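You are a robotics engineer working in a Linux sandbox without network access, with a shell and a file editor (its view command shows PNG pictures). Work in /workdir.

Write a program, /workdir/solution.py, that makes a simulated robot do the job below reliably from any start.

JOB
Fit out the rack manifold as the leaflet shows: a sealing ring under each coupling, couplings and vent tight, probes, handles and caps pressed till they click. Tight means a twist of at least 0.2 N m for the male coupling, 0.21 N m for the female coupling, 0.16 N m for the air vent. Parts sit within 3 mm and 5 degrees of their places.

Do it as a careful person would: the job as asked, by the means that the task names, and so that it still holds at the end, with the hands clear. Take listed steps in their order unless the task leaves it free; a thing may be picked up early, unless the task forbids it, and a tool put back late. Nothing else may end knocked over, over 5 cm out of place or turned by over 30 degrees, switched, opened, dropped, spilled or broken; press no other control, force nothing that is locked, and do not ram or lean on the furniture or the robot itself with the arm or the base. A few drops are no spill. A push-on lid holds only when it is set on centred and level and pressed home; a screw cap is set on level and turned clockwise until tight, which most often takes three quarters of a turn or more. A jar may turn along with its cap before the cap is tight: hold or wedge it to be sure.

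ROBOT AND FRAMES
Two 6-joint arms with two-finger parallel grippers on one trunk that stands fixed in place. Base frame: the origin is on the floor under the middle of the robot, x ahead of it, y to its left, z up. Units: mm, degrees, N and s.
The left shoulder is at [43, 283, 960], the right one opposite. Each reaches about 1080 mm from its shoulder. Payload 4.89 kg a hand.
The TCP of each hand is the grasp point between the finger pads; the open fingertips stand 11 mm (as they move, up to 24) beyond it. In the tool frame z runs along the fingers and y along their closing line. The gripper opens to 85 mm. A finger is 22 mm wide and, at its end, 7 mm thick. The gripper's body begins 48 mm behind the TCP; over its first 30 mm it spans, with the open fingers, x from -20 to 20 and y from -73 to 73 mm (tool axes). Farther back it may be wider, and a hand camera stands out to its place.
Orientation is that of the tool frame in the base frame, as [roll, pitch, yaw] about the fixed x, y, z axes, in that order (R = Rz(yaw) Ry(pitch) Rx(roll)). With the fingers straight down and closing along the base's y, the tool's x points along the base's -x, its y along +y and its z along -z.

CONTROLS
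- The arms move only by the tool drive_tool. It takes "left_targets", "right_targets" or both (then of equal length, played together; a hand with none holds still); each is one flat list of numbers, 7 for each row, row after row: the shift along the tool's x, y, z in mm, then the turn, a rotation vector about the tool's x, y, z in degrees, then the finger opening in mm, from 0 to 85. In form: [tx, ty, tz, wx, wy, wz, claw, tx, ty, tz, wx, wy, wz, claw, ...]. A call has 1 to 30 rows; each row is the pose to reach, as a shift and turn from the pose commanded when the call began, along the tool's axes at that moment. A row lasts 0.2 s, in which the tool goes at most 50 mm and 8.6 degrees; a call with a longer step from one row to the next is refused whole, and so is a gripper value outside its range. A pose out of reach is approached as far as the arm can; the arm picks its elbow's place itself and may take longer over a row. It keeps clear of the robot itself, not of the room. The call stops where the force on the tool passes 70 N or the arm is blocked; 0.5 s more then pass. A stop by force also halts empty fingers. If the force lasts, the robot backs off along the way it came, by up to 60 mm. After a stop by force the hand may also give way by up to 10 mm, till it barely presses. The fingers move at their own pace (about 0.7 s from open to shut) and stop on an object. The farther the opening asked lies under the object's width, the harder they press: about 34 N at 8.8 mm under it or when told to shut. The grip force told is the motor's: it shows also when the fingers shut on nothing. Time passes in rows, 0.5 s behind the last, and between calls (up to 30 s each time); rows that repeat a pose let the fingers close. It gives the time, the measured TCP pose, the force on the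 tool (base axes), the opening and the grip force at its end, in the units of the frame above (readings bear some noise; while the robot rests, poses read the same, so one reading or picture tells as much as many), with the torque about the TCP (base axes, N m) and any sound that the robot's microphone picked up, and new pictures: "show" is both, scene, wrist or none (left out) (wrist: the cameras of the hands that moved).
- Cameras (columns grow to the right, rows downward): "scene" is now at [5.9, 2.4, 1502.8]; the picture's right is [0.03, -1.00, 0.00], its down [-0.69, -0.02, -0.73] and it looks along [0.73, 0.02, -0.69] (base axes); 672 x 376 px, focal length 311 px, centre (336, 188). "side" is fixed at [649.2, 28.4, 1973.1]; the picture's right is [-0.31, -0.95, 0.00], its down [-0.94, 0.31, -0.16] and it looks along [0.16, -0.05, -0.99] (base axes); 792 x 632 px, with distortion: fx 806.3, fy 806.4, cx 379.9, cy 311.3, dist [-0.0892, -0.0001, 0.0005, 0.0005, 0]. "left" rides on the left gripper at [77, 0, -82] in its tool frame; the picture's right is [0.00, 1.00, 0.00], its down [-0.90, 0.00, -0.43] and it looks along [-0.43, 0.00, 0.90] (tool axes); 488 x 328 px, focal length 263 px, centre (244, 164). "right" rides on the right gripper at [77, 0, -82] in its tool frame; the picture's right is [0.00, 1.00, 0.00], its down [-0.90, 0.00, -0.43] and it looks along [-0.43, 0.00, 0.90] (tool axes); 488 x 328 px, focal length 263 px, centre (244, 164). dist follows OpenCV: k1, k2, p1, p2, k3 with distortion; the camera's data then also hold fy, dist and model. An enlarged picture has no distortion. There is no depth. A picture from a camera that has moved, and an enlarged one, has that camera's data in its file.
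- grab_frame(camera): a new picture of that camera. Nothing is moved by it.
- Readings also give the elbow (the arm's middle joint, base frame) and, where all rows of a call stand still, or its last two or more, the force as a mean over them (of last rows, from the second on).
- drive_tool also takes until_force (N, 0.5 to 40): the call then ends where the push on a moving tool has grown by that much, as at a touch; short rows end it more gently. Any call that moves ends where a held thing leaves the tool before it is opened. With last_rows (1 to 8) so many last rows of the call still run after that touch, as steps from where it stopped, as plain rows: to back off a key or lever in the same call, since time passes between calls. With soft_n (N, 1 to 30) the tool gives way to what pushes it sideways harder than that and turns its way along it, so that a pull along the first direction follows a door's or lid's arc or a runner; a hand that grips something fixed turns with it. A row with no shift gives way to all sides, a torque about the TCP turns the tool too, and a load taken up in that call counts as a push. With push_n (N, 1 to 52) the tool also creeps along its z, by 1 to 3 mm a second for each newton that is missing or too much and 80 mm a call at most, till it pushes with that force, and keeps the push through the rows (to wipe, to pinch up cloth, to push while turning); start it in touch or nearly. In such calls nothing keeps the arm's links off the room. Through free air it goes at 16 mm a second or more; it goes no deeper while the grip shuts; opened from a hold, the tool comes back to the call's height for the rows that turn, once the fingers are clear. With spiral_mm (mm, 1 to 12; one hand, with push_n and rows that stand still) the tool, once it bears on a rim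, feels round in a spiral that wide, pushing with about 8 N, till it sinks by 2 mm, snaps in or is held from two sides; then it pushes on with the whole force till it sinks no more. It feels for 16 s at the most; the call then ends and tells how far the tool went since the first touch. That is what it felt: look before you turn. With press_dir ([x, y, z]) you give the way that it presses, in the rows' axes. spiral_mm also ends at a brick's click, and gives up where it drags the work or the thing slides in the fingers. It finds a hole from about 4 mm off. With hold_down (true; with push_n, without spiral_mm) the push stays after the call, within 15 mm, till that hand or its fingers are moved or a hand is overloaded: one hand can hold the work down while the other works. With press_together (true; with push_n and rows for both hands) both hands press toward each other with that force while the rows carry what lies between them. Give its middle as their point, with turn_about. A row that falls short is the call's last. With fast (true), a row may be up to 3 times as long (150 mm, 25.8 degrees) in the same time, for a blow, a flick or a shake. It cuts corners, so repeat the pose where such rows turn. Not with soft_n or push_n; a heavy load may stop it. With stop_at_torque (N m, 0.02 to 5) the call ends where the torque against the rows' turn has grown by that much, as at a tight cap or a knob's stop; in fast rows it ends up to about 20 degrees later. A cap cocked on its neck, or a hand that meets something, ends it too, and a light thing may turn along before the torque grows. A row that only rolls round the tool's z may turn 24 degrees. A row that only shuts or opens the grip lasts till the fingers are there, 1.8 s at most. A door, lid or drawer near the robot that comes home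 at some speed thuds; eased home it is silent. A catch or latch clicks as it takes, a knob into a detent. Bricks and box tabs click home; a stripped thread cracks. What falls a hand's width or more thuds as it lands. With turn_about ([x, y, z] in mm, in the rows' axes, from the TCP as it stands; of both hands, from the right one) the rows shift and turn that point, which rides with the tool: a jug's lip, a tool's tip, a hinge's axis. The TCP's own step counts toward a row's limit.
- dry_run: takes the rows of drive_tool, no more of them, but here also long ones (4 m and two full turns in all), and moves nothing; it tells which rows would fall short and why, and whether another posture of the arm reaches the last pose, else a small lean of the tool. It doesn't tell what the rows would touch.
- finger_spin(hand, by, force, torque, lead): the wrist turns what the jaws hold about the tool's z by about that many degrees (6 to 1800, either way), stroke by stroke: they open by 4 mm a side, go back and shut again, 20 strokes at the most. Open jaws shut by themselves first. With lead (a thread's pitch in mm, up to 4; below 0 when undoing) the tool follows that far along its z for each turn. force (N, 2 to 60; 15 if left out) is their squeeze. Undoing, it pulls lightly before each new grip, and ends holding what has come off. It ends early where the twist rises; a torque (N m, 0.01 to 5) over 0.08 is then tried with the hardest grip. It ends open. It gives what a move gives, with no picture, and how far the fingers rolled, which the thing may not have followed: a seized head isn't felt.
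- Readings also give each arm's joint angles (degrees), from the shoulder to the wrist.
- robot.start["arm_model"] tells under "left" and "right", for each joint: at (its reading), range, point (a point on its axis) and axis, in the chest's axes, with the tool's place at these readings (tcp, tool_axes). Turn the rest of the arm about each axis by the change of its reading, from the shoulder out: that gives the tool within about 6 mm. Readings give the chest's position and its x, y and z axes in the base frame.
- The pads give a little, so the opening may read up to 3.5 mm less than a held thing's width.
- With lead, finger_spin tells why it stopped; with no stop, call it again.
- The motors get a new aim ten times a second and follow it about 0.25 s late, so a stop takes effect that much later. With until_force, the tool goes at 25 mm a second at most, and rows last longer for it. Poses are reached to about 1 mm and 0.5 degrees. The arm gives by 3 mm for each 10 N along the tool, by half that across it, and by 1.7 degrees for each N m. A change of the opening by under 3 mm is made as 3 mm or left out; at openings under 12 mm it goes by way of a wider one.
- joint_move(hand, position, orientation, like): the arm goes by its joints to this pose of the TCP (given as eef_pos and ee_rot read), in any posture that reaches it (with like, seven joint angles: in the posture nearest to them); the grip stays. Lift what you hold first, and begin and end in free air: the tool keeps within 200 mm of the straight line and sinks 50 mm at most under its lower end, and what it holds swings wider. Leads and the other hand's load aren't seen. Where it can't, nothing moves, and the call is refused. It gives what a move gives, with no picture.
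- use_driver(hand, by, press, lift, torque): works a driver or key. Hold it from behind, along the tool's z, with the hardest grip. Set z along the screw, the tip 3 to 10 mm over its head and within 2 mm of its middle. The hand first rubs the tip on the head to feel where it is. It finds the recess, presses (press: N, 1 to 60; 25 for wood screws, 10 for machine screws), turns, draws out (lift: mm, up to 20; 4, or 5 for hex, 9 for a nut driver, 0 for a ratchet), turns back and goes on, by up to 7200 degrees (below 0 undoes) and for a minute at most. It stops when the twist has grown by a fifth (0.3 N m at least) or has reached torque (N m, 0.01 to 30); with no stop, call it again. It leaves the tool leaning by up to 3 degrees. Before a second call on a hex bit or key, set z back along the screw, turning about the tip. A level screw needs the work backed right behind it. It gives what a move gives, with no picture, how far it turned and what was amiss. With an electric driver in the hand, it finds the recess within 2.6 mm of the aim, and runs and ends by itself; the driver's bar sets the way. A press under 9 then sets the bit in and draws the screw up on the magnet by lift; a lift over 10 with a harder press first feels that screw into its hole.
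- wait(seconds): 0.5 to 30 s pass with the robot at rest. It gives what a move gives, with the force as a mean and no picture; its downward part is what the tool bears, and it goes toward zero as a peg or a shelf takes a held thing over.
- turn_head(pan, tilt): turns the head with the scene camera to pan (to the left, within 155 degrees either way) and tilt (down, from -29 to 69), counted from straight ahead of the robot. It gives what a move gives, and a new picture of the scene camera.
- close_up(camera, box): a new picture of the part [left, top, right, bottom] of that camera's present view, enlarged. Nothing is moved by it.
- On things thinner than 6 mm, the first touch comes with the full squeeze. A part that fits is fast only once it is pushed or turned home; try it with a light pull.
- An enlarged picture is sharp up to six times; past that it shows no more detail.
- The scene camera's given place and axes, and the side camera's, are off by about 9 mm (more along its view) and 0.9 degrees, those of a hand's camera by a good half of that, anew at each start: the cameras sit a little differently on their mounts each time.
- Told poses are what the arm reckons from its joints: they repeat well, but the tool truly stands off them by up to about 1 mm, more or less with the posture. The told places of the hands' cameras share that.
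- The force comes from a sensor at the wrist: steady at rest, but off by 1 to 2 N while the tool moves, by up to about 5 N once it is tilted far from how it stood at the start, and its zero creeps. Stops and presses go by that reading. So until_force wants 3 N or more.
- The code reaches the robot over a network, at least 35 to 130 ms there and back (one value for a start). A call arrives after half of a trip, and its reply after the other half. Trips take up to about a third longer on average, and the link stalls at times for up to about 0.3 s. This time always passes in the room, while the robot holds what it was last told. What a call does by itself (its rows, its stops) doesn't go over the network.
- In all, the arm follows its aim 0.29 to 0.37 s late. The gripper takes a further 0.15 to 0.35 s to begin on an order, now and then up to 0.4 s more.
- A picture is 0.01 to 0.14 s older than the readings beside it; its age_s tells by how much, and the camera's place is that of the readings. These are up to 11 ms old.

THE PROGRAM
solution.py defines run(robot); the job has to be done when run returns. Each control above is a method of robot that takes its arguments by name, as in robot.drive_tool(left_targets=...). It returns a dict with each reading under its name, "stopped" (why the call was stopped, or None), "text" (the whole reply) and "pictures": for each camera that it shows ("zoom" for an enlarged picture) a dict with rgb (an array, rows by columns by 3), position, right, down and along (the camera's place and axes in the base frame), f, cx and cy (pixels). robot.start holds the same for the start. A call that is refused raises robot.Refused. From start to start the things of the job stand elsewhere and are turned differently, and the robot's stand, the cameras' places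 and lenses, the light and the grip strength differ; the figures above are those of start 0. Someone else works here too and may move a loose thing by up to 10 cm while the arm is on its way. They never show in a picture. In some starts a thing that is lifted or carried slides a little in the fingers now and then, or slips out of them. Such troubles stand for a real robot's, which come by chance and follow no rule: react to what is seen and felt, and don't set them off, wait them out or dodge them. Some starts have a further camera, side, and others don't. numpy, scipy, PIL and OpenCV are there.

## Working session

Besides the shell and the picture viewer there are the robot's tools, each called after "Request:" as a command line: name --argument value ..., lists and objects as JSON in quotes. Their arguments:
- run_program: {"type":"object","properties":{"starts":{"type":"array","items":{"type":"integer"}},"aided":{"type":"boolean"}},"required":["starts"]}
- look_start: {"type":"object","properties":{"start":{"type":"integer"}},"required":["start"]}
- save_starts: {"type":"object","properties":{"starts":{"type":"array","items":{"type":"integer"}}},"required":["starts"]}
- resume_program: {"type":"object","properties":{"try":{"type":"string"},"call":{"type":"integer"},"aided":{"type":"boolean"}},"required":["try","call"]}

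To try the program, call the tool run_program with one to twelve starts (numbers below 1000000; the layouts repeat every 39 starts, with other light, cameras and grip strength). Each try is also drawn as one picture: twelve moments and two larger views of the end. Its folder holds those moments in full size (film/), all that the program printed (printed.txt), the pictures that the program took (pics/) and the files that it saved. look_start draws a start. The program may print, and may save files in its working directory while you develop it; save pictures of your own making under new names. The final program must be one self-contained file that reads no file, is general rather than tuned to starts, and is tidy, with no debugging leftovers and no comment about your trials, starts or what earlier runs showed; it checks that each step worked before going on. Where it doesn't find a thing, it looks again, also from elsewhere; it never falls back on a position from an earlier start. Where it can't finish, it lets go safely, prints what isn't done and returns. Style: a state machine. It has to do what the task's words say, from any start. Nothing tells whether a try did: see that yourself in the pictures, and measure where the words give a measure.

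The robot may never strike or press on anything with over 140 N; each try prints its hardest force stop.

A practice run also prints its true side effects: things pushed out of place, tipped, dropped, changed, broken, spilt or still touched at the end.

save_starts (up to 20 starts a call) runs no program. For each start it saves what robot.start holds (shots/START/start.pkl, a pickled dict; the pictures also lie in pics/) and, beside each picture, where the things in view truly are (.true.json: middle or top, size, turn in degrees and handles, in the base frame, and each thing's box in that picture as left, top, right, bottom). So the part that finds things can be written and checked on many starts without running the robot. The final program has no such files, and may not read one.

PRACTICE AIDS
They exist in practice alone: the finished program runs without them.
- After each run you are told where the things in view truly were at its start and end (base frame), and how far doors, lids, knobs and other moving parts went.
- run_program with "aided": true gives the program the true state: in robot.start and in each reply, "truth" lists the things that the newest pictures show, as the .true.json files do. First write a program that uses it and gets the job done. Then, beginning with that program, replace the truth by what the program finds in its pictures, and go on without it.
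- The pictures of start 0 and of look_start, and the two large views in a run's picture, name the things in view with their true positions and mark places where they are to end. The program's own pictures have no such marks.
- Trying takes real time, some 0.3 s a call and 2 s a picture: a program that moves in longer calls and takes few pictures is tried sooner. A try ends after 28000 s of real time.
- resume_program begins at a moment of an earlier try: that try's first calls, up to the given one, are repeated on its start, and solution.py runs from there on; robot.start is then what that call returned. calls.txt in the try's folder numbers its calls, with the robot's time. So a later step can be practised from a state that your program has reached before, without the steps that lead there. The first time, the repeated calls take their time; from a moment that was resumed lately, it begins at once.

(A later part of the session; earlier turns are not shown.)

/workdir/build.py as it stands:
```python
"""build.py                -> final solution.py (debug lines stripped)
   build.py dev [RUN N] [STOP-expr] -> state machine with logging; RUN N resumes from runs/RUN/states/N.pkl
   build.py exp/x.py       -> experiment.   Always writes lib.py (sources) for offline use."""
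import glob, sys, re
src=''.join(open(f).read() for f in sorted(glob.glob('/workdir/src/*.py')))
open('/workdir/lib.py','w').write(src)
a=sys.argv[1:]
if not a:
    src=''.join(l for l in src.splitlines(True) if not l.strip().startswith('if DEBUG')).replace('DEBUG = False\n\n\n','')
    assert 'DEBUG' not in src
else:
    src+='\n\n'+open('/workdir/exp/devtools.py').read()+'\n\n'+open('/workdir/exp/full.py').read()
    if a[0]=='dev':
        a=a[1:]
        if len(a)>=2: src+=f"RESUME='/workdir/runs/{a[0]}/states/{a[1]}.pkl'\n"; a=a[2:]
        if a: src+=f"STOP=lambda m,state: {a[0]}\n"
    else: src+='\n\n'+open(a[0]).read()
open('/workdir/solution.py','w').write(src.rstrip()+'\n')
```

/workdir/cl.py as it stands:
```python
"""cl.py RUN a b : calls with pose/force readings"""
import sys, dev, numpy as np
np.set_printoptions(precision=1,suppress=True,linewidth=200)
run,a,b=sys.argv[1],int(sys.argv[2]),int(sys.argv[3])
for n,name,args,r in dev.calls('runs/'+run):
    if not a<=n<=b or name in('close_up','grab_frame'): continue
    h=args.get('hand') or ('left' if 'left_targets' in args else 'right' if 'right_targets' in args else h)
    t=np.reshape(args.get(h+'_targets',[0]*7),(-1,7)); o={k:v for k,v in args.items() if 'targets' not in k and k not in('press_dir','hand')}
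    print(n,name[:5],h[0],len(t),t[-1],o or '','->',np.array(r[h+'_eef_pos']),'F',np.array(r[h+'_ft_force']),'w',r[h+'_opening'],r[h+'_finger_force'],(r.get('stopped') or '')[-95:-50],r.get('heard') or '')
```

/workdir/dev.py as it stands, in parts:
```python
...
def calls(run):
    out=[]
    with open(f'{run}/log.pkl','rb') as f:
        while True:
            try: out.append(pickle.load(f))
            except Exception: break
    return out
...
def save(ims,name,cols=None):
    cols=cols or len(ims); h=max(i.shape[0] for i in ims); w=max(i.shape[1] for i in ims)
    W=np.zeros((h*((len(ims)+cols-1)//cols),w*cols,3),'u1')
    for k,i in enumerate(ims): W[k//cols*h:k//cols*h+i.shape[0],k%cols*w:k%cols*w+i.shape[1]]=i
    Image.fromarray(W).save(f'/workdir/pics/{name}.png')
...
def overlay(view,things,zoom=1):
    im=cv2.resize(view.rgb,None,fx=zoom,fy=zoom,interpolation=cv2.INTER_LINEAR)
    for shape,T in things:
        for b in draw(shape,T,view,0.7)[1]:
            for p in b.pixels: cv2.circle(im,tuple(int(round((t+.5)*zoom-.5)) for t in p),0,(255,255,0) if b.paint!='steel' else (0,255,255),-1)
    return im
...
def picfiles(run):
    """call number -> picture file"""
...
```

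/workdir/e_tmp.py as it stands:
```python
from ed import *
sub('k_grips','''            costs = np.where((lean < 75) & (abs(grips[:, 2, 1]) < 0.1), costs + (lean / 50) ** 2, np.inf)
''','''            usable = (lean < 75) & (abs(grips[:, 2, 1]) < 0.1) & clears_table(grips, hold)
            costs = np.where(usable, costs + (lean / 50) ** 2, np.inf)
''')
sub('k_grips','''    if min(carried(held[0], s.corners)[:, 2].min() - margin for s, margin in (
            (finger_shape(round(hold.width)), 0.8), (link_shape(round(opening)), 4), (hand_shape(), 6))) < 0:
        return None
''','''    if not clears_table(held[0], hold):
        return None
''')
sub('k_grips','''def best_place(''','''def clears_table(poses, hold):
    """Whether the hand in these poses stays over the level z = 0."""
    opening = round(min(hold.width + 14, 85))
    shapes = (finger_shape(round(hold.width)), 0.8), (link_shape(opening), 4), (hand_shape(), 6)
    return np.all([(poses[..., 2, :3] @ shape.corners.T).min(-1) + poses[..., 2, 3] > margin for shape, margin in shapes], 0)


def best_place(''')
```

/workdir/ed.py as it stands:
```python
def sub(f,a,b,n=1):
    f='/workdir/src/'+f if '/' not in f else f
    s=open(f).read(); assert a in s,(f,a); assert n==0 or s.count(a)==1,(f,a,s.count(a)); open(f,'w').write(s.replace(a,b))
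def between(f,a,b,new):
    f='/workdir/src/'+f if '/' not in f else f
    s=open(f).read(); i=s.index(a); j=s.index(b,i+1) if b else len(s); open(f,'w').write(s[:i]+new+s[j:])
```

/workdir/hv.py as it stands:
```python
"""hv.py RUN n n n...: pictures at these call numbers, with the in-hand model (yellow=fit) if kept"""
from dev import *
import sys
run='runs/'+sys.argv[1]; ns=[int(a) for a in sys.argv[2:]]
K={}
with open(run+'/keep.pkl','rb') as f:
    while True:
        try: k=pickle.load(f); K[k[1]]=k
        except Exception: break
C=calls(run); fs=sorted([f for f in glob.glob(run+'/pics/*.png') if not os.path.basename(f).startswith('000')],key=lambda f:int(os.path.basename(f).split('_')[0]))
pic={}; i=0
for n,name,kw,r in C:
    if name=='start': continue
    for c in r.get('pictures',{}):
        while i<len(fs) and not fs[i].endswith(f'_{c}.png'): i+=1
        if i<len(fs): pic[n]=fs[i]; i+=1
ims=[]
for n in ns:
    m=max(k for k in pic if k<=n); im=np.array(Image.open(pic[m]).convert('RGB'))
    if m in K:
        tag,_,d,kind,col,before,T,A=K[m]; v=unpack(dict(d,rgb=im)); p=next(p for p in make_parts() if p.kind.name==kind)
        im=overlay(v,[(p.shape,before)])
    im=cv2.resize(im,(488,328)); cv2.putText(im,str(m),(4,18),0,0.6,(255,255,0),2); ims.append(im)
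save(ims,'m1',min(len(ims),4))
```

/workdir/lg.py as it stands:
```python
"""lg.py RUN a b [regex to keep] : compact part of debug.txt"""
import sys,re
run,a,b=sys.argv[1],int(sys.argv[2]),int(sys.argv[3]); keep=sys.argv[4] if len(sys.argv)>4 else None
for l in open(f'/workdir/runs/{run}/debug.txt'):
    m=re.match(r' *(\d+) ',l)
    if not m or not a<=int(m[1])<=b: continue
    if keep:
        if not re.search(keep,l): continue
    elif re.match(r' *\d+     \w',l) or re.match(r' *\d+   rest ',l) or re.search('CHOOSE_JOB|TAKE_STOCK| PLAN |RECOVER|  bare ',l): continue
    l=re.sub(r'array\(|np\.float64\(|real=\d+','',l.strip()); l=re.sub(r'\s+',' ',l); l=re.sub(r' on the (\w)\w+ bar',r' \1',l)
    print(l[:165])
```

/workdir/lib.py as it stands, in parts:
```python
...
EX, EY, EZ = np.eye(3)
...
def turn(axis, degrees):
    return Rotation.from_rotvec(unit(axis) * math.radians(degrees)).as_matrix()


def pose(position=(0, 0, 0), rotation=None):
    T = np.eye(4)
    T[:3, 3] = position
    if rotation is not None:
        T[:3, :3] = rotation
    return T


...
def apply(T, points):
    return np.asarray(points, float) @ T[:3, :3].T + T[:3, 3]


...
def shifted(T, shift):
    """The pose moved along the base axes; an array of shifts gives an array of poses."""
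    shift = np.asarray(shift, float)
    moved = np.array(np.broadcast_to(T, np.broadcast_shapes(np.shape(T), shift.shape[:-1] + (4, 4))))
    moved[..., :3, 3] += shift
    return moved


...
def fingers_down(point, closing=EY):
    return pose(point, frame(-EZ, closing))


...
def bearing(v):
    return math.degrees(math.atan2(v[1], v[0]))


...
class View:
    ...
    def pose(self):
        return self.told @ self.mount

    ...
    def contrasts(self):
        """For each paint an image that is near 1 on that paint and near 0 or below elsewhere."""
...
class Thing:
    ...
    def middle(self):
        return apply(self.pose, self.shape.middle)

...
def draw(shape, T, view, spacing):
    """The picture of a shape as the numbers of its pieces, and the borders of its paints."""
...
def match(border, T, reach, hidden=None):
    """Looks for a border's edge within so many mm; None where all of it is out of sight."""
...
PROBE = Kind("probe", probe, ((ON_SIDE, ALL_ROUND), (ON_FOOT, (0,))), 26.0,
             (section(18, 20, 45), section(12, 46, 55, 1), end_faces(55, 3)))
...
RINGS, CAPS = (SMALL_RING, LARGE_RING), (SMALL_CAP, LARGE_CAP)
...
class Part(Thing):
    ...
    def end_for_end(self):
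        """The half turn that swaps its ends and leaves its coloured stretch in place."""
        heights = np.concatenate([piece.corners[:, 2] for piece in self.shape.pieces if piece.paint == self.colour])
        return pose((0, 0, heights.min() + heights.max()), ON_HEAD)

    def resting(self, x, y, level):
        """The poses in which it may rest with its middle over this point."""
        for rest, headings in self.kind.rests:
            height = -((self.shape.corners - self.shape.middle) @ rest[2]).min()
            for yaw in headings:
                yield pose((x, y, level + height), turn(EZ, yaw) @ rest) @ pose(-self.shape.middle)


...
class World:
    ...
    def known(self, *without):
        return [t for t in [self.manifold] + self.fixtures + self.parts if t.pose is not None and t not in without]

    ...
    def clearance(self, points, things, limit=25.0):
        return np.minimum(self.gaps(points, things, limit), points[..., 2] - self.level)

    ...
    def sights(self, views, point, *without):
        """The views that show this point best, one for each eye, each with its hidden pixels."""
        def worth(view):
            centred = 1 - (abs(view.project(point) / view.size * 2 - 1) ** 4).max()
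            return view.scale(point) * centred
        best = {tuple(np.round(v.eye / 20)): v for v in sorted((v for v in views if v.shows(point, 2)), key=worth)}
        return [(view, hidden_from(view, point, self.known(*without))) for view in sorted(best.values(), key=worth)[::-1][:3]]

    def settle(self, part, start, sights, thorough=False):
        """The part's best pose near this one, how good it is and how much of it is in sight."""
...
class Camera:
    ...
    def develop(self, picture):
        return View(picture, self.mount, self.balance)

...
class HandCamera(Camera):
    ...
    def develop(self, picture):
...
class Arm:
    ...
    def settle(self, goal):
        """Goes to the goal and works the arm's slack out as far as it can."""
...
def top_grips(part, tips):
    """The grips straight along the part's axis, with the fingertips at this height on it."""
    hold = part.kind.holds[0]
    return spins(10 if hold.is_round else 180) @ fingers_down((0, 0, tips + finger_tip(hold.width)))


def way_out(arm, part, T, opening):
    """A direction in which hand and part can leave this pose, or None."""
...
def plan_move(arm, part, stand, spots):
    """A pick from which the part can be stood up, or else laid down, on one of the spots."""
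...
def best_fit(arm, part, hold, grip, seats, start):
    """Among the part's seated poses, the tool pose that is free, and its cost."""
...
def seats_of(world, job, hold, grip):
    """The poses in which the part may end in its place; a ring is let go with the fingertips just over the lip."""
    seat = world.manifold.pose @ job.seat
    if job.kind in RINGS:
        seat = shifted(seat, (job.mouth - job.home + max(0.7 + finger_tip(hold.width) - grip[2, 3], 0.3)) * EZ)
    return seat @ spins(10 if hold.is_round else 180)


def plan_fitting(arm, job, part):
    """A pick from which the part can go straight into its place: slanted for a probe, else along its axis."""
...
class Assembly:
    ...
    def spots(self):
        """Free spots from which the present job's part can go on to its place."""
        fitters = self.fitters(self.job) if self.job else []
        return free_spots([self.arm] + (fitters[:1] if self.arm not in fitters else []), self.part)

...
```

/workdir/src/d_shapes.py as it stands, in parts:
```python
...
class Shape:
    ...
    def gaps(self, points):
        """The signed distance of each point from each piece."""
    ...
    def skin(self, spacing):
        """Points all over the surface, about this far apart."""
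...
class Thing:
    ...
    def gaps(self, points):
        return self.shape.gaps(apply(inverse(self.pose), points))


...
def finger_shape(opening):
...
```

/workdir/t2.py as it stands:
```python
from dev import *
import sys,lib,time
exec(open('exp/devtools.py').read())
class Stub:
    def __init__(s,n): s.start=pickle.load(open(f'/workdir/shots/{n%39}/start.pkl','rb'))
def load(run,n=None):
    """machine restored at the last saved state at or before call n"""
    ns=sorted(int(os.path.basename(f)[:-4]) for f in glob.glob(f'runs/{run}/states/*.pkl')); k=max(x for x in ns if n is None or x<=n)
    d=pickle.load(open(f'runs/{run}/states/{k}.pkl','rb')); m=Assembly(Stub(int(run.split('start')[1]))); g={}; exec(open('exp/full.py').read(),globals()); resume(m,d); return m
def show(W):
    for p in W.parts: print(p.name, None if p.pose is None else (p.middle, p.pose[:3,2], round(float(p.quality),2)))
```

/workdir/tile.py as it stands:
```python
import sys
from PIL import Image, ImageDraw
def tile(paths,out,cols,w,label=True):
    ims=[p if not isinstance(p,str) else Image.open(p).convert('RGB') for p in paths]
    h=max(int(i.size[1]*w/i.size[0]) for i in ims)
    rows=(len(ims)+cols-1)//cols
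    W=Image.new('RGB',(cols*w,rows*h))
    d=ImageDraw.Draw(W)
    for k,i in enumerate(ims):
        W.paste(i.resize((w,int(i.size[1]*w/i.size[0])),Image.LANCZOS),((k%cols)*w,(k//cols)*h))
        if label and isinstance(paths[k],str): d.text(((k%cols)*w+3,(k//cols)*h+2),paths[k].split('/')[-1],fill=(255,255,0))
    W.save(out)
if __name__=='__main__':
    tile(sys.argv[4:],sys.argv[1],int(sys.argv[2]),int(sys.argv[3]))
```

```bash
cd /workdir && sed -i "s|f='/workdir/src/'+f if|f='/workdir/src/'+f.replace('.py','')+'.py' if|" ed.py && python3 e_tmp.py && python3 build.py dev && cat > t14.py <<'EOF'
from t2 import *
m=load('020_start0',600); W=m.world
for p in W.parts:
    if p.seat is None: p.pose=None
a=m.arms[0]; m.arm=a
for name in ('red small cap','blue handle','brass air vent','red male coupling','red female coupling','white probe'):
    p=[p for p in W.parts if p.name==name][0]; p.seat=None
    for spot in ((580,100),(560,380)):
        s=np.r_[spot,W.level]; out=bearing(s-a.base); row=[]; t0=time.time()
        for h in range(0,360,30):
            T=[T for T in p.resting(*s)if abs(T[2,2])<.1][0]
            p.pose=pose(p.middle if 0 else apply(T,p.shape.middle),turn(EZ,out+h-bearing(T[:3,2]))@T[:3,:3])@pose(-p.shape.middle); m.part=p
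            a.aim=fingers_down(s+200*EZ)
            if name=='white probe': k=plan_fitting(a,[j for j in m.jobs if j.kind is PROBE][0],p)
            else: k=plan_move(a,p,True,m.spots())
            row.append('  - ' if k is None else '%4.1f'%k.cost)
        print('%-20s'%name,spot,' '.join(row),'%.0fs'%(time.time()-t0),flush=True)
    p.pose=None
EOF
python3 t14.py
```

```text
red small cap        (580, 100)  5.5  5.6  5.5  5.3  5.2  5.1  5.2  5.2  5.0  5.0  5.2  5.4 1s
red small cap        (560, 380)  5.6  5.5  5.4  5.3  5.1  5.1  7.7  5.2  5.1  5.2  5.3  5.5 1s
blue handle          (580, 100)  7.6  7.7  6.9  6.8  6.9  7.1  7.3  7.2  7.1  7.1  6.9  6.9 1s
blue handle          (560, 380)  6.9  6.9  6.8  6.8  6.9  7.2  7.3  7.3  7.2  7.2  6.8  6.8 0s
brass air vent       (580, 100)  2.4  2.4  2.3  2.3  2.4  2.4  2.5  2.5  2.4  2.4  2.4  2.4 3s
brass air vent       (560, 380)  2.4  2.3  2.3  2.4  2.4  2.4  2.6  2.5  2.4  2.4  2.3  2.3 3s
red male coupling    (580, 100)  5.7  5.7  5.6  5.4  5.3  5.3  5.3  5.2  5.2  5.2  5.3  5.5 1s
red male coupling    (560, 380)  5.7  5.7  5.5  5.4  5.3  5.2  5.3  5.3  5.3  5.3  5.4  5.6 1s
red female coupling  (580, 100)  3.6  3.6  3.5  3.3  3.3  3.2  3.2  3.1  3.1  3.1  3.3  3.4 2s
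red female coupling  (560, 380)  3.5  3.5  3.4  3.3  3.2  3.1  3.2  3.2  3.2  3.2  3.3  3.5 1s
white probe          (580, 100)  5.2  5.2  5.2  5.2  5.3  5.4  5.5  5.5  5.4  5.4  5.3  5.2 1s
white probe          (560, 380)  5.2  5.2  5.2  5.3  5.4  5.3   -   5.6  5.4  5.3  5.2  5.2 1s
```

```bash
cd /workdir && cat > t15.py <<'EOF'
from t2 import *
for run,n,name in (('020_start8',1780,'red small cap'),('020_start21',1222,'blue handle')):
    m=load(run,n); W=m.world; p=[p for p in W.parts if p.name==name][0]; m.part=p; m.arm=a=m.arms[0]
    k=plan_move(a,p,True,m.spots()); print(name,k and k.cost)
m=load('020_start8',600); W=m.world; a=m.arms[0]; j=m.job; print(j)
for p in W.parts:
    if p.kind in RINGS and p.seat is None and p.pose is not None:
        print(p.name,p.pose[:3,3],plan_fitting(a,j,p) is not None)
        g=top_grips(p,-1); P=p.pose@g
        print(' tips',[round(float(W.gaps(apply(T,finger_shape(41).skin(3.)),W.known(p),4.).min()),1) for T in P[:18:2]])
        print(' load',[round(float(W.clearance(apply(shifted(p.pose,z*EZ),p.shape.skin(4.)),W.known(p),4.).min()),1) for z in (0,3,7,12)])
        print(' way',[way_out(a,p,T,41) is not None for T in P[::3]], 'fit',best_fit(a,p,p.kind.holds[0],g[0],seats_of(W,j,p.kind.holds[0],g[0]),P[0]) is not None)
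for f in W.fixtures:
    if f.name=='tray' and f.pose[1,3]>0: print([apply(f.pose,q.middle).round(1).tolist() for q in f.shape.pieces])
EOF
python3 t15.py; grep -n "RING_TRAY" -A4 src/d_shapes.py | head -20; python3 lg.py 020_start21 790 935 "located|moves|grip|in hand|set down|pre-gr|SETBACK"
```

```text
red small cap 5.145420378131483
blue handle None
orange large ring on the return bar
orange large ring [773.02 253.74 759.12] False
 tips [4.0, 4.0, 4.0, 4.0, 4.0, 4.0, 4.0, 4.0, 4.0]
 load [-0.0, 3.0, 4.0, 4.0]
 way [True, True, True, True, True, True, False, True, True, True, True, True] fit False
orange large ring [835.4  251.78 759.12] False
 tips [4.0, 4.0, 4.0, 4.0, 4.0, 4.0, 4.0, 4.0, 4.0]
 load [-0.0, 3.0, 4.0, 4.0]
 way [True, True, True, True, True, True, False, True, True, True, True, True] fit False
[[835.3, 251.9, 744.1], [773.3, 253.8, 754.1], [771.6, 198.9, 754.1], [835.3, 251.9, 754.1], [833.6, 196.9, 754.1], [897.3, 249.9, 759.1], [895.5, 195.0, 759.1]]
160:RING_TRAY = tray_shape(191, 170, *((d, 20, x, y) for x in (-62, 0) for d, y in ((25, 0), (20, -55))),
161-                       (16, 30, 62, 0), (16, 30, 62, -55))
162-SOCKET_TRAY = tray_shape(190, 178, *((d, 20, x, y) for x in (-62, 0) for d, y in ((28.5, 0), (24, 60))), (22, 20, 62, -61))
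163-CARTON = Shape(block("tan", (-59, 59), (-79, 79), (0, 63)))
164-LEAFLET = Shape(*(block("print", (15 * k, 15 * k + 60), (-210, 210), (0, 26 * k + 26)) for k in range(10)))
802 located white probe ([1038.05, 348.16, 748.65]), [ 0.02, 1. , -0. ]), 0.6)
802 moves left None 5.4
804 pre-grasp white probe q 0.51 seen 1.00 moved 0.9 turn 1.5
808 grip white probe width 47.2 of 55 force 2.1 tilt 20 cost 5.4 patch on pad [ 4. 0. -4.5] miss [0.59 1.43 3.38]
812 SETBACK MOVE_PART white probe r | the fingers did not close on the white probe
818 located white probe ([1039.23, 342.53, 748.66]), [0.09, 1. , 0. ]), 0.63)
818 moves left None 5.4
821 pre-grasp white probe q 0.53 seen 1.00 moved 0.6 turn 0.3
825 grip white probe width 47.2 of 55 force 2.6 tilt 18 cost 5.4 patch on pad [ 4. 0. -4.5] miss [0.17 1.5 3.33]
829 SETBACK MOVE_PART white probe r | the fingers did not close on the white probe
835 located white probe ([1039.69, 337.76, 748.66]), [0.17, 0.99, 0. ]), 0.64)
835 moves left None 5.0
837 pre-grasp white probe q 0.63 seen 1.00 moved 0.4 turn 0.8
844 grip white probe width 46.9 of 55 force 1.2 tilt 18 cost 5.0 patch on pad [-4. 0. -4.5] miss [0.04 0.92 3.12]
847 SETBACK MOVE_PART white probe r | the fingers did not close on the white probe
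914 located white probe ([1039.04, 332.6 , 748.66]), [ 0.29, 0.96, -0. ]), 0.61)
914 moves left None 6.0
916 pre-grasp white probe q 0.55 seen 1.00 moved 0.2 turn 1.1
923 grip white probe width 46.9 of 55 force 1.1 tilt 25 cost 6.0 patch on pad [ 4. 0. -4.5] miss [0.57 0.46 3.07]
927 SETBACK MOVE_PART white probe r | the fingers did not close on the white probe
933 located white probe ([1038.07, 327.67, 748.66]), [0.42, 0.91, 0. ]), 0.61)
933 moves left None 5.7
935 pre-grasp white probe q 0.62 seen 0.98 moved 0.6 turn 0.4
```

```bash
cd /workdir && python3 cl.py 020_start21 793 803 | cut -c1-60; python3 hv.py 020_start21 796 797 800 801 802 804; grep -n "def probe" -A8 src/d_shapes.py; grep "identify \[10[34]" runs/020_start21/debug.txt | head -3 | cut -c1-150; cat src/e_fitting.py | sed -n 1,175p
```

```text
107:def probe(colour):
108-    return Shape(barrel("steel", 6, 0, 19), barrel(colour, 18, 19, 45.5, bevel=0.8), barrel("steel", 12, 45.5, 55))
109-
110-
111-def valve_handle(colour):
112-    wing = np.array([(10, 2.2), (22.2, 8.8), (25, 12.8), (25, 21), (22.5, 23.2), (10, 17.8)])
113-    crown = [(side * y, z) for y, z in ((6.7, 12.4), (6.7, 18.2), (5, 20)) for side in (-1, 1)]
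114-    return Shape(block(colour, (-11.3, 11.3), (-7.5, 7.5), (0, 12.4)), prism(colour, 0, (-10.5, 10.5), crown),
115-                 *(prism(colour, 1, (-3.7, 3.7), wing * (side, 1)) for side in (-1, 1)))
 144   identify [1038.64  355.63  745.72] [('white probe', np.float64(0.63), np.float64(0.95))]
 179   identify [1037.22  -98.56  745.72] [('red male coupling', np.float64(0.19), np.float64(0.48)), ('red small cap', np.float64(0.35), np.float64(0
 185   identify [1031.97   -6.22  745.72] [('blue small cap', np.float64(0.54), np.float64(0.77)), ('blue large cap', np.float64(0.42), np.float64(0.8


# ---------------------------------------------------------------------------
# Fitting shapes to pictures
# ---------------------------------------------------------------------------

def hull_of(view, points):
    """The outline of a convex lump in a picture: its pixels and the indices of the points."""
    pixels = view.project(points).clip(-2e4, 2e4)
    order = cv2.convexHull(pixels.astype(np.float32), returnPoints=False)[:, 0]
    return pixels[order], order


def fill(image, pixels, value):
    cv2.fillConvexPoly(image, np.round(pixels * 16).astype(np.int32), value, shift=4)


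def cover(view, lumps, margin):
    """The pixels that these convex lumps cover, widened by a margin in pixels."""
    mask = np.zeros(view.rgb.shape[:2], np.uint8)
    for points in lumps:
        if (apply(inverse(view.pose), points)[:, 2] > 5).any():
            fill(mask, hull_of(view, points)[0], 1)
    return cv2.distanceTransform(1 - mask, cv2.DIST_L2, 3) <= margin


def lookup(image, pixels, outside=0):
    p = np.round(pixels).astype(int)
    within = ((p >= 0) & (p < image.shape[1::-1])).all(-1)
    p = p * within[..., None]
    return np.where(within, image[p[..., 1], p[..., 0]], outside)


def hidden_from(view, point, things):
    """The pixels in which other things stand between the camera and the point's surroundings."""
    line = point + np.outer(np.geomspace(2, 0.85 * norm(view.eye - point), 24), unit(view.eye - point))
    lumps = []
    for thing in list(things) + view.gripper:
        gaps = thing.gaps(line)
        ahead = gaps.min(0) < np.minimum(gaps[0] - 0.7, 70)
        lumps += [apply(thing.pose, piece.corners) for piece, near in zip(thing.shape.pieces, ahead) if near]
    return cover(view, lumps, 1.5 + 0.8 * view.scale(point))


@dataclass
class Border:
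    """Points of a shape that lie on the border of one paint in one picture."""
    view: View
    paint: str
    points: np.ndarray
    pixels: np.ndarray
    normals: np.ndarray


def draw(shape, T, view, spacing):
    """The picture of a shape as the numbers of its pieces, and the borders of its paints."""
    eye = apply(inverse(T), view.eye)
    labels = np.zeros(view.rgb.shape[:2], np.uint8)
    hulls = [hull_of(view, apply(T, piece.corners)) for piece in shape.pieces]
    distance = np.maximum(abs(eye[2] - shape.middles[:, 2]) - shape.halves[:, 2], 0) + 1e-3 * norm(eye - shape.middles)
    paints = np.array([""] + [piece.paint for piece in shape.pieces])
    for k in sorted(range(len(hulls)), key=lambda k: (paints[k + 1] == "hole", -distance[k])):
        fill(labels, hulls[k][0], k + 1)
    step = max(spacing * view.scale(apply(T, shape.middle)), 2.0)
    borders = []
    for k, (piece, (pixels, order)) in enumerate(zip(shape.pieces, hulls)):
        sides = np.roll(pixels, -1, 0) - pixels
        ends = np.cumsum(norm(sides))
        if piece.paint == "hole" or ends[-1] < 4:
            continue
        at = np.linspace(0, ends[-1], int(np.clip(ends[-1] / step, 6, 200)), endpoint=False)
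        i = np.searchsorted(ends, at, side="right")
        corners = piece.corners[order]
        left = ((ends[i] - at) / norm(sides[i]))[:, None]
        points = corners[i] * left + np.roll(corners, -1, 0)[i] * (1 - left)
        p, n = view.project(apply(T, points)), unit(sides[i][:, ::-1] * (1, -1))
        inner, outer = lookup(labels, p - 1.6 * n, k + 1), lookup(labels, p + 1.6 * n)
        seen = (inner == k + 1) & (paints[outer] != piece.paint) & ((outer == 0) | (piece.paint != "steel"))
        borders.append(Border(view, piece.paint, points[seen], p[seen], n[seen]))
    return labels, [b for b in borders if len(b.points)]


@dataclass
class Match:
    """Border points, where the picture has them, and how much each counts."""
    view: View
    points: np.ndarray
    pixels: np.ndarray
    normals: np.ndarray
    weights: np.ndarray

    def misses(self, T):
        """How far each point lies off its edge, in mm."""
        placed = apply(T, self.points)
        return ((self.view.project(placed) - self.pixels) * self.normals).sum(1) / self.view.scale(placed[0])


def match(border, T, reach, hidden=None):
    """Looks for a border's edge within so many mm; None where all of it is out of sight."""
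    view = border.view
    seen = view.shows(apply(T, border.points), 3)
    if hidden is not None:
        seen &= ~lookup(hidden, border.pixels, True)
    if not seen.any():
        return None
    pixels, normals = border.pixels[seen], border.normals[seen]
    scale = view.scale(apply(T, border.points[0]))
    offsets, strength = find_edges(view.edges(border.paint), pixels, normals, max(reach * scale, 1.5))
    weights = ((strength - 0.1) / 0.25).clip(0, 1) * min(scale / 2, 1) * (0.35 if border.paint == "steel" else 1)
    return Match(view, border.points[seen], pixels + normals * offsets[:, None], normals, weights)


def adjust(misses, start, slack, weights, noise):
    """Robust least squares from the start; slack is the expected size of each parameter."""
    x, slack = np.array(start, float), np.asarray(slack, float)
    r = misses(x)
    J = np.stack([(misses(x + 0.01 * e) - r) / 0.01 for e in np.eye(len(x))], 1)
    for _ in range(4):
        left = r + J @ (x - start)
        w = weights / (noise ** 2 + left ** 2) / 6
        x = x - np.linalg.solve((J.T * w) @ J + np.diag(slack ** -2), (J.T * w) @ left + x / slack ** 2)
    return x


def refine(shape, T, sights, slack, reaches=(4, 3, 2, 1.5, 1, 1), axes=np.eye(3)):
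    """Moves a pose onto the edges. Sights are pairs of a view and its hidden pixels; slack is along the axes."""
    pivot = pose(apply(T, shape.middle), axes)
    rest = inverse(pivot) @ T
    moved = lambda x: pivot @ twist(x) @ rest
    x = np.zeros(6)
    for reach in reaches:
        at = moved(x)
        matches = [match(border, at, reach, hidden) for view, hidden in sights
                   for border in draw(shape, at, view, shape.radius / 14)[1]]
        matches = [m for m in matches if m]
        if not matches:
            break

        def misses(x):
            at = moved(x)
            return np.concatenate([m.misses(at) for m in matches])
        x = adjust(misses, x, slack, np.concatenate([m.weights for m in matches]), reach / 4)
    return moved(x)


def judge(shape, T, sights):
    """How well a pose explains the pictures, from 0 to 1, and the share of the shape that is in sight."""
    right = area = backed = length = in_sight = 0.0
    for view, hidden in sights:
        labels, borders = draw(shape, T, view, shape.radius / 14)
        scale = view.scale(apply(T, shape.middle))
        whole = view.shows(apply(T, shape.corners)).mean()
        in_sight = max(in_sight, whole * (~hidden)[labels > 0].mean() if labels.any() else 0.0)
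        for k, piece in enumerate(shape.pieces):
            values = view.contrasts.get(piece.paint, labels)[(labels == k + 1) & ~hidden]
            if piece.paint != "hole":
                weight = (0.5 if piece.paint in ("steel", "black") else 1.0) / scale ** 2
                right, area = right + weight * (values > 0.4).sum(), area + weight * len(values)
        for m in filter(None, (match(border, T, 2.0, hidden) for border in borders)):
            on_edge = np.exp(-(m.misses(T) / (0.7 + 0.8 / scale)) ** 2)
            worth = max(m.weights.max(), 0.2)
            backed, length = backed + (on_edge * m.weights).sum(), length + worth * len(on_edge)
    return (right / area * backed / length if area and length else 0.0), in_sight


def search(shape, starts, shifts, sights, keep):
    """The poses that fit best among these, each tried with all the shifts."""
    blurred, found = {}, []
    for T in starts:
        score, count = np.zeros(len(shifts)), np.zeros(len(shifts))
        middle = apply(T, shape.middle)
        for k, (view, hidden) in enumerate(sights):
            scale = view.scale(middle)
            moves = (view.project(middle + shifts) - view.project(middle))[:, None]
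            for border in draw(shape, T, view, shape.radius / 7)[1]:Traceback (most recent call last):
  File "/workdir/cl.py", line 7, in <module>
    h=args.get('hand') or ('left' if 'left_targets' in args else 'right' if 'right_targets' in args else h)
                                                                                                         ^
NameError: name 'h' is not defined
```

View /workdir/pics/m1.png

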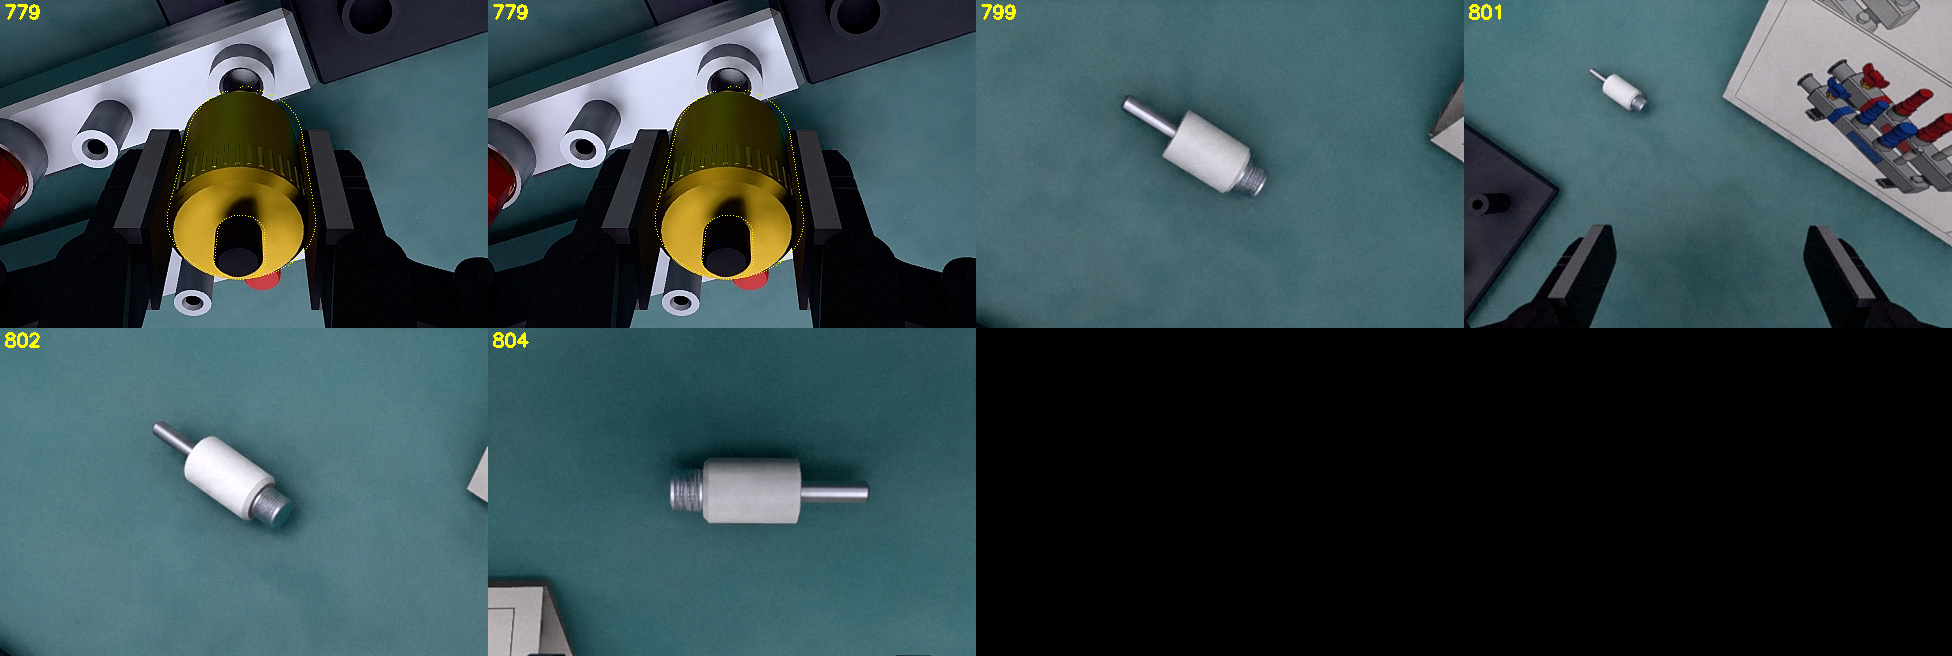

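```bash
cd /workdir && sed -i "s/^run,a,b=/h='left'; run,a,b=/" cl.py && cat src/c_camera.py | sed -n 1,118p; sed -n 15,26p dev.py; sed -n 57,100p dev.py
```

```text
# ---------------------------------------------------------------------------
# Pictures
# ---------------------------------------------------------------------------

class View:
    """One picture with its camera; mount is the camera's correction found by calibration."""

    def __init__(self, picture, mount=None, balance=(1.0, 1.0, 1.0)):
        self.rgb, self.balance = np.asarray(picture["rgb"]), np.float32(balance)
        self.gripper = []
        self.told = pose(picture["position"], frame(picture["along"], picture["down"]))
        self.mount = np.eye(4) if mount is None else mount
        self.f = float(picture["f"])
        self.centre = np.array([picture["cx"], picture["cy"]], float) - 0.5
        self.size = np.array(self.rgb.shape[1::-1])

    @property
    def pose(self):
        return self.told @ self.mount

    @property
    def eye(self):
        return self.pose[:3, 3]

    def project(self, points):
        p = apply(inverse(self.pose), points)
        return p[..., :2] / np.maximum(p[..., 2:], 1.0) * self.f + self.centre

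    def rays(self, pixels):
        p = (np.asarray(pixels, float) - self.centre) / self.f
        return unit(np.concatenate([p, np.ones_like(p[..., :1])], -1) @ self.pose[:3, :3].T)

    def on_level(self, pixels, z):
        rays = self.rays(pixels)
        return self.eye + rays * (z - self.eye[2]) / np.minimum(rays[..., 2:], -1e-3)

    def scale(self, point):
        """Pixels per mm at this point."""
        return self.f / max(apply(inverse(self.pose), point)[2], 1.0)

    def shows(self, points, border=0):
        p = self.project(points)
        return ((p >= border) & (p <= self.size - 1 - border)).all(-1)

    def colours(self):
        """Red, green and blue with the cast taken out, in units of the table's brightness."""
        image = cv2.GaussianBlur(self.rgb.astype(np.float32), (0, 0), 0.7) * self.balance + 10
        r, g, b = np.moveaxis(image[::3, ::3], -1, 0)
        plain = abs(b - g) < 0.1 * (b + g)
        table, tray = plain & (g - r > 0.1 * (g + r)), plain & (abs(g - r) < 0.05 * (g + r))
        level = 125.0
        if table.mean() > 0.04:
            level = np.percentile(g[table], 65)
        elif tray.mean() > 0.2:
            level = 1.8 * np.percentile(g[tray], 50)
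        return image / np.float32(np.clip(level, 70, 180))

    def contrasts(self):
        """For each paint an image that is near 1 on that paint and near 0 or below elsewhere."""
        r, g, b = np.moveaxis(self.colours, -1, 0)
        rg, gb = (r - g) / (r + g), (g - b) / (g + b)
        coloured = np.maximum(abs(gb) - 0.06, 0) * 12 + np.maximum(abs(rg) - 0.03, 0) * 10
        return {"red": (rg - 0.6 * gb.clip(0) - 0.05) / 0.5, "blue": np.minimum((-gb - 0.06) / 0.24, (b - g) / 0.25),
                "brass": (gb - 0.05 - 2 * np.maximum(rg - 0.2, 0)) / 0.4,
                "orange": np.minimum(rg / 0.19, gb / 0.13) - np.maximum(rg - 0.33, 0) * 10,
                "green": np.minimum((gb - 0.01) / 0.12, -rg / 0.2), "tan": np.minimum(gb / 0.16, (rg + 0.06) / 0.12),
                "white": np.minimum((r - 0.65) / 0.75, 2 - coloured), "steel": np.minimum((g - 0.45) / 0.5, 1.2 - coloured),
                "table": np.minimum(-rg / 0.12, 2 - 14 * abs(gb)),
                "black": np.minimum((1.1 - g) / 0.5, np.minimum(1.2 + 10 * rg, 2 - 10 * np.maximum(abs(gb), rg)))}

    def edges(self, paint):
        """The image in which a paint's border falls off, or all colours for one that mirrors its surroundings."""
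        if paint == "steel":
            return self.colours
        return self.contrasts[paint].clip(-0.4, 1.3)

    def share(self, paint):
        """How surely each pixel has this paint, from 0 to 1."""
        return ((self.contrasts[paint] - 0.25) * 2).clip(0, 1)


def colour_balance(rgb):
    """The gains that give the table its own hue in this picture."""
    r, g, b = np.moveaxis(np.asarray(rgb, np.float32) + 10, -1, 0)
    table = (g - r > 0.08 * (g + r)) & (abs(b - g) < 0.1 * (b + g)) & (g > 60)
    if table.mean() < 0.02:
        return np.ones(3)
    return np.array([np.clip(0.72 / np.median((r / g)[table]), 0.93, 1.07), 1.0, 0.99 / np.median((b / g)[table])])


def sample(image, pixels):
    """Bilinear lookup at an array of (column, row) places."""
    p = np.asarray(pixels, np.float32)
    grid = p.reshape(-1, p.shape[-2], 2)
    out = cv2.remap(image, grid, None, cv2.INTER_LINEAR, borderMode=cv2.BORDER_REPLICATE)
    return out.reshape(p.shape[:-1] + image.shape[2:])


def find_edges(image, pixels, normals, reach):
    """How far along each normal the image falls most steeply, and by how much it falls there."""
    step = max(reach / 7.0, 0.7)
    count = int(math.ceil(reach / step))
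    along = np.arange(-count - 3, count + 4) * step
    profile = sample(image, pixels[:, None] + normals[:, None] * along[:, None]).astype(np.float32)
    kernel = np.array([0.35, 0.8, 1.0, 0, -1.0, -0.8, -0.35], np.float32) / 2.15
    fall = np.lib.stride_tricks.sliding_window_view(profile, 7, axis=1) @ kernel
    if fall.ndim == 3:
        fall = norm(fall)
    along = along[3:-3]
    best = np.argmax(fall * (1 - 0.5 * (along / along[-1]) ** 2), 1).clip(1, len(along) - 2)
    rows = np.arange(len(best))
    a, b, c = fall[rows, best - 1], fall[rows, best], fall[rows, best + 1]
    fine = np.clip(0.5 * (a - c) / np.minimum(a - 2 * b + c, -1e-6), -1, 1)
    return along[best] + fine * step, b

def shots(run):
    """list of (call no, camera, picture dict with rgb, state, file)"""
    files=[f for f in sorted(glob.glob(f'{run}/pics/*.png'),key=lambda f:int(os.path.basename(f).split('_')[0])) if not os.path.basename(f).startswith('000')]
    out=[]; st={}
    for n,name,kw,r in calls(run):
        st=dict(st); st.update({k:v for k,v in r.items() if k!='pictures'})
        if name=='start': continue
        for c,p in r.get('pictures',{}).items():
            f=next(f for f in files if f.endswith(f'_{c}.png')); files.remove(f)
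            p=dict(p); p['rgb']=np.array(Image.open(f).convert('RGB'))
            out.append((n,kw.get('camera',c),p,st,f))
    return out
def overlay(view,things,zoom=1):
    im=cv2.resize(view.rgb,None,fx=zoom,fy=zoom,interpolation=cv2.INTER_LINEAR)
    for shape,T in things:
        for b in draw(shape,T,view,0.7)[1]:
            for p in b.pixels: cv2.circle(im,tuple(int(round((t+.5)*zoom-.5)) for t in p),0,(255,255,0) if b.paint!='steel' else (0,255,255),-1)
    return im
def unpack(d):
    v=View.__new__(View); v.__dict__.update(d); v.gripper=[Thing(n,Shape(*[Piece(*p) for p in ps]),T) for n,T,ps in d['gripper']]; return v
def picfiles(run):
    """call number -> picture file"""
    fs=sorted([f for f in glob.glob(run+'/pics/*.png') if not os.path.basename(f).startswith('000')],key=lambda f:int(os.path.basename(f).split('_')[0]))
    pic={}; i=0
    for n,name,kw,r in calls(run):
        if name=='start': continue
        for c in r.get('pictures',{}):
            while i<len(fs) and not fs[i].endswith(f'_{c}.png'): i+=1
            if i<len(fs): pic[n]=fs[i]; i+=1
    return pic
def keeps(run):
    out=[]
    with open(run+'/keep.pkl','rb') as f:
        while True:
            try: out.append(pickle.load(f))
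            except Exception: return out
```

```bash
cd /workdir && cat >> t2.py <<'EOF'
def views_at(run,m,ns):
    """Views of the hand cameras at these call numbers (nearest picture at or before)"""
    pf=picfiles('runs/'+run); out=[]; keep=dict(m.link.readings); st={}
    for n,name,kw,r in calls('runs/'+run):
        st.update({k:v for k,v in r.items() if k!='pictures'})
        if n in ns and n in pf and kw.get('camera') in('left','right'):
            p=dict(list(r['pictures'].values())[0]); p['rgb']=np.array(Image.open(pf[n]).convert('RGB'))
            m.link.readings.update(st); a=m.arms[kw['camera']=='right']; out.append(a.camera.develop(p))
    m.link.readings=keep
    return out
EOF
cat > t16.py <<'EOF'
from t2 import *
m=load('020_start21',810); W=m.world; V=views_at('020_start21',m,(799,802))
p=min((p for p in W.parts if p.kind is PROBE),key=lambda p:-p.middle[0]); print(p.middle,p.pose[:3,2])
S=W.sights(V,p.middle,p); ims=[]
for T in (p.pose,p.pose@p.end_for_end()):
    T,q,seen=W.settle(p,T,S); print(apply(T,p.shape.middle),T[:3,2],q,seen)
    for view,hidden in S:
        labels,borders=draw(p.shape,T,view,2)
        print('  area',[round(float((view.contrasts[pc.paint][labels==k+1]>.4).mean()),2) for k,pc in enumerate(p.shape.pieces)],'edges',[(b.paint,len(b.points),round(float(match(b,T,2.,hidden).weights.mean()),2)) for b in borders])
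        ims.append(overlay(view,[(p.shape,T)]))
save(ims,'m1',2)
EOF
python3 t16.py
```

```text
[1037.85  348.15  748.65] [0.02 1.   0.  ]
[1038.04  348.26  748.53] [ 0.03  1.   -0.03] 0.5909442518666786 1.0
  area [0.41, 0.89, 0.4] edges [('steel', 18, 0.06), ('white', 43, 0.86), ('steel', 14, 0.08)]
  area [0.48, 0.96, 0.36] edges [('steel', 20, 0.13), ('white', 44, 0.98), ('steel', 15, 0.02)]
[1038.23  357.48  748.74] [-0.02 -1.    0.04] 0.6629693012402911 1.0
  area [0.77, 0.95, 0.56] edges [('steel', 17, 0.35), ('white', 39, 0.94), ('steel', 14, 0.12)]
  area [0.72, 0.95, 0.65] edges [('steel', 22, 0.34), ('white', 44, 0.98), ('steel', 14, 0.2)]
```

```bash
cd /workdir && python3 lg.py 020_start0 640 700 "place|ring|SETBACK|in hand"; python3 lg.py 020_start0 935 946 "bare|SETBACK|LOCATE"; python3 lg.py 020_start8 1355 1400 "located|pre-gr|SETBACK"; grep -h " bare " runs/020*/debug.txt | awk '{print $3,$4}' | sort -k2 -r | head -8 | tr '\n' ';'; python3 hv.py 020_start0 651 944; cp pics/m1.png pics/m2.png
```

```text
649 in hand blue female coupling q 0.19 near 0.32 far 0.39 shift 0.8 [ 0. 0.48 -0.32] axis [-0. 0. 0.]
651 place blue female coupling s [-0.25 0.12 0. ] q 0.46
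651 ring [0.78 0.15 0. ] q 0.28
651 SETBACK FIT blue female coupling s | the ring for the blue female coupling s is not in its seat
653 in hand blue female coupling q 0.19 near 0.32 far 0.39 shift 0.8 [-0.02 0.48 -0.18] axis [ 0. 0. -0.]
660 place orange large ring s [ 1.03 -0.25 0. ] q 0.43
660 ring [0.11 0.33 0. ] q 0.43
674 in hand blue female coupling q 0.12 near 0.25 far 0.32 shift 1.9 [-0.02 0.22 1.65] axis [ 0. 0. -0.]
676 place blue female coupling s [0.22 0.78 0. ] q 0.66
676 ring [-0.01 -0.93 0. ] q 0.52
678 in hand blue female coupling q 0.28 near 0.30 far 0.49 shift 4.0 [-0.67 0.52 -2.45] axis [0.41 1.53 0.02]
680 in hand blue female coupling q 0.43 near 0.44 far 0.45 shift 0.2 [-0.01 0.13 -0.05] axis [0. 0. 0.]
942 LOCATE left red handle r t=1850 
944 bare manifold 0.11
944 SETBACK LOCATE red handle r | the manifold has been moved
1369 located white probe ([760.36, 317.49, 758.05]), [-0.98, 0.21, -0. ]), 0.61)
1371 pre-grasp white probe q 0.00 seen 1.00 moved 1.4 turn 1.7
1371 SETBACK FIT white probe s | the white probe is not where it was
1379 located white probe ([851.79, 283.02, 758.04]), [-0.97, 0.24, 0. ]), 0.71)
1381 pre-grasp white probe q 0.53 seen 1.00 moved 0.7 turn 1.5
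manifold 0.11;carton 0.09;tray 0.06;manifold 0.06;manifold 0.06;manifold 0.06;manifold 0.06;manifold 0.06;
```

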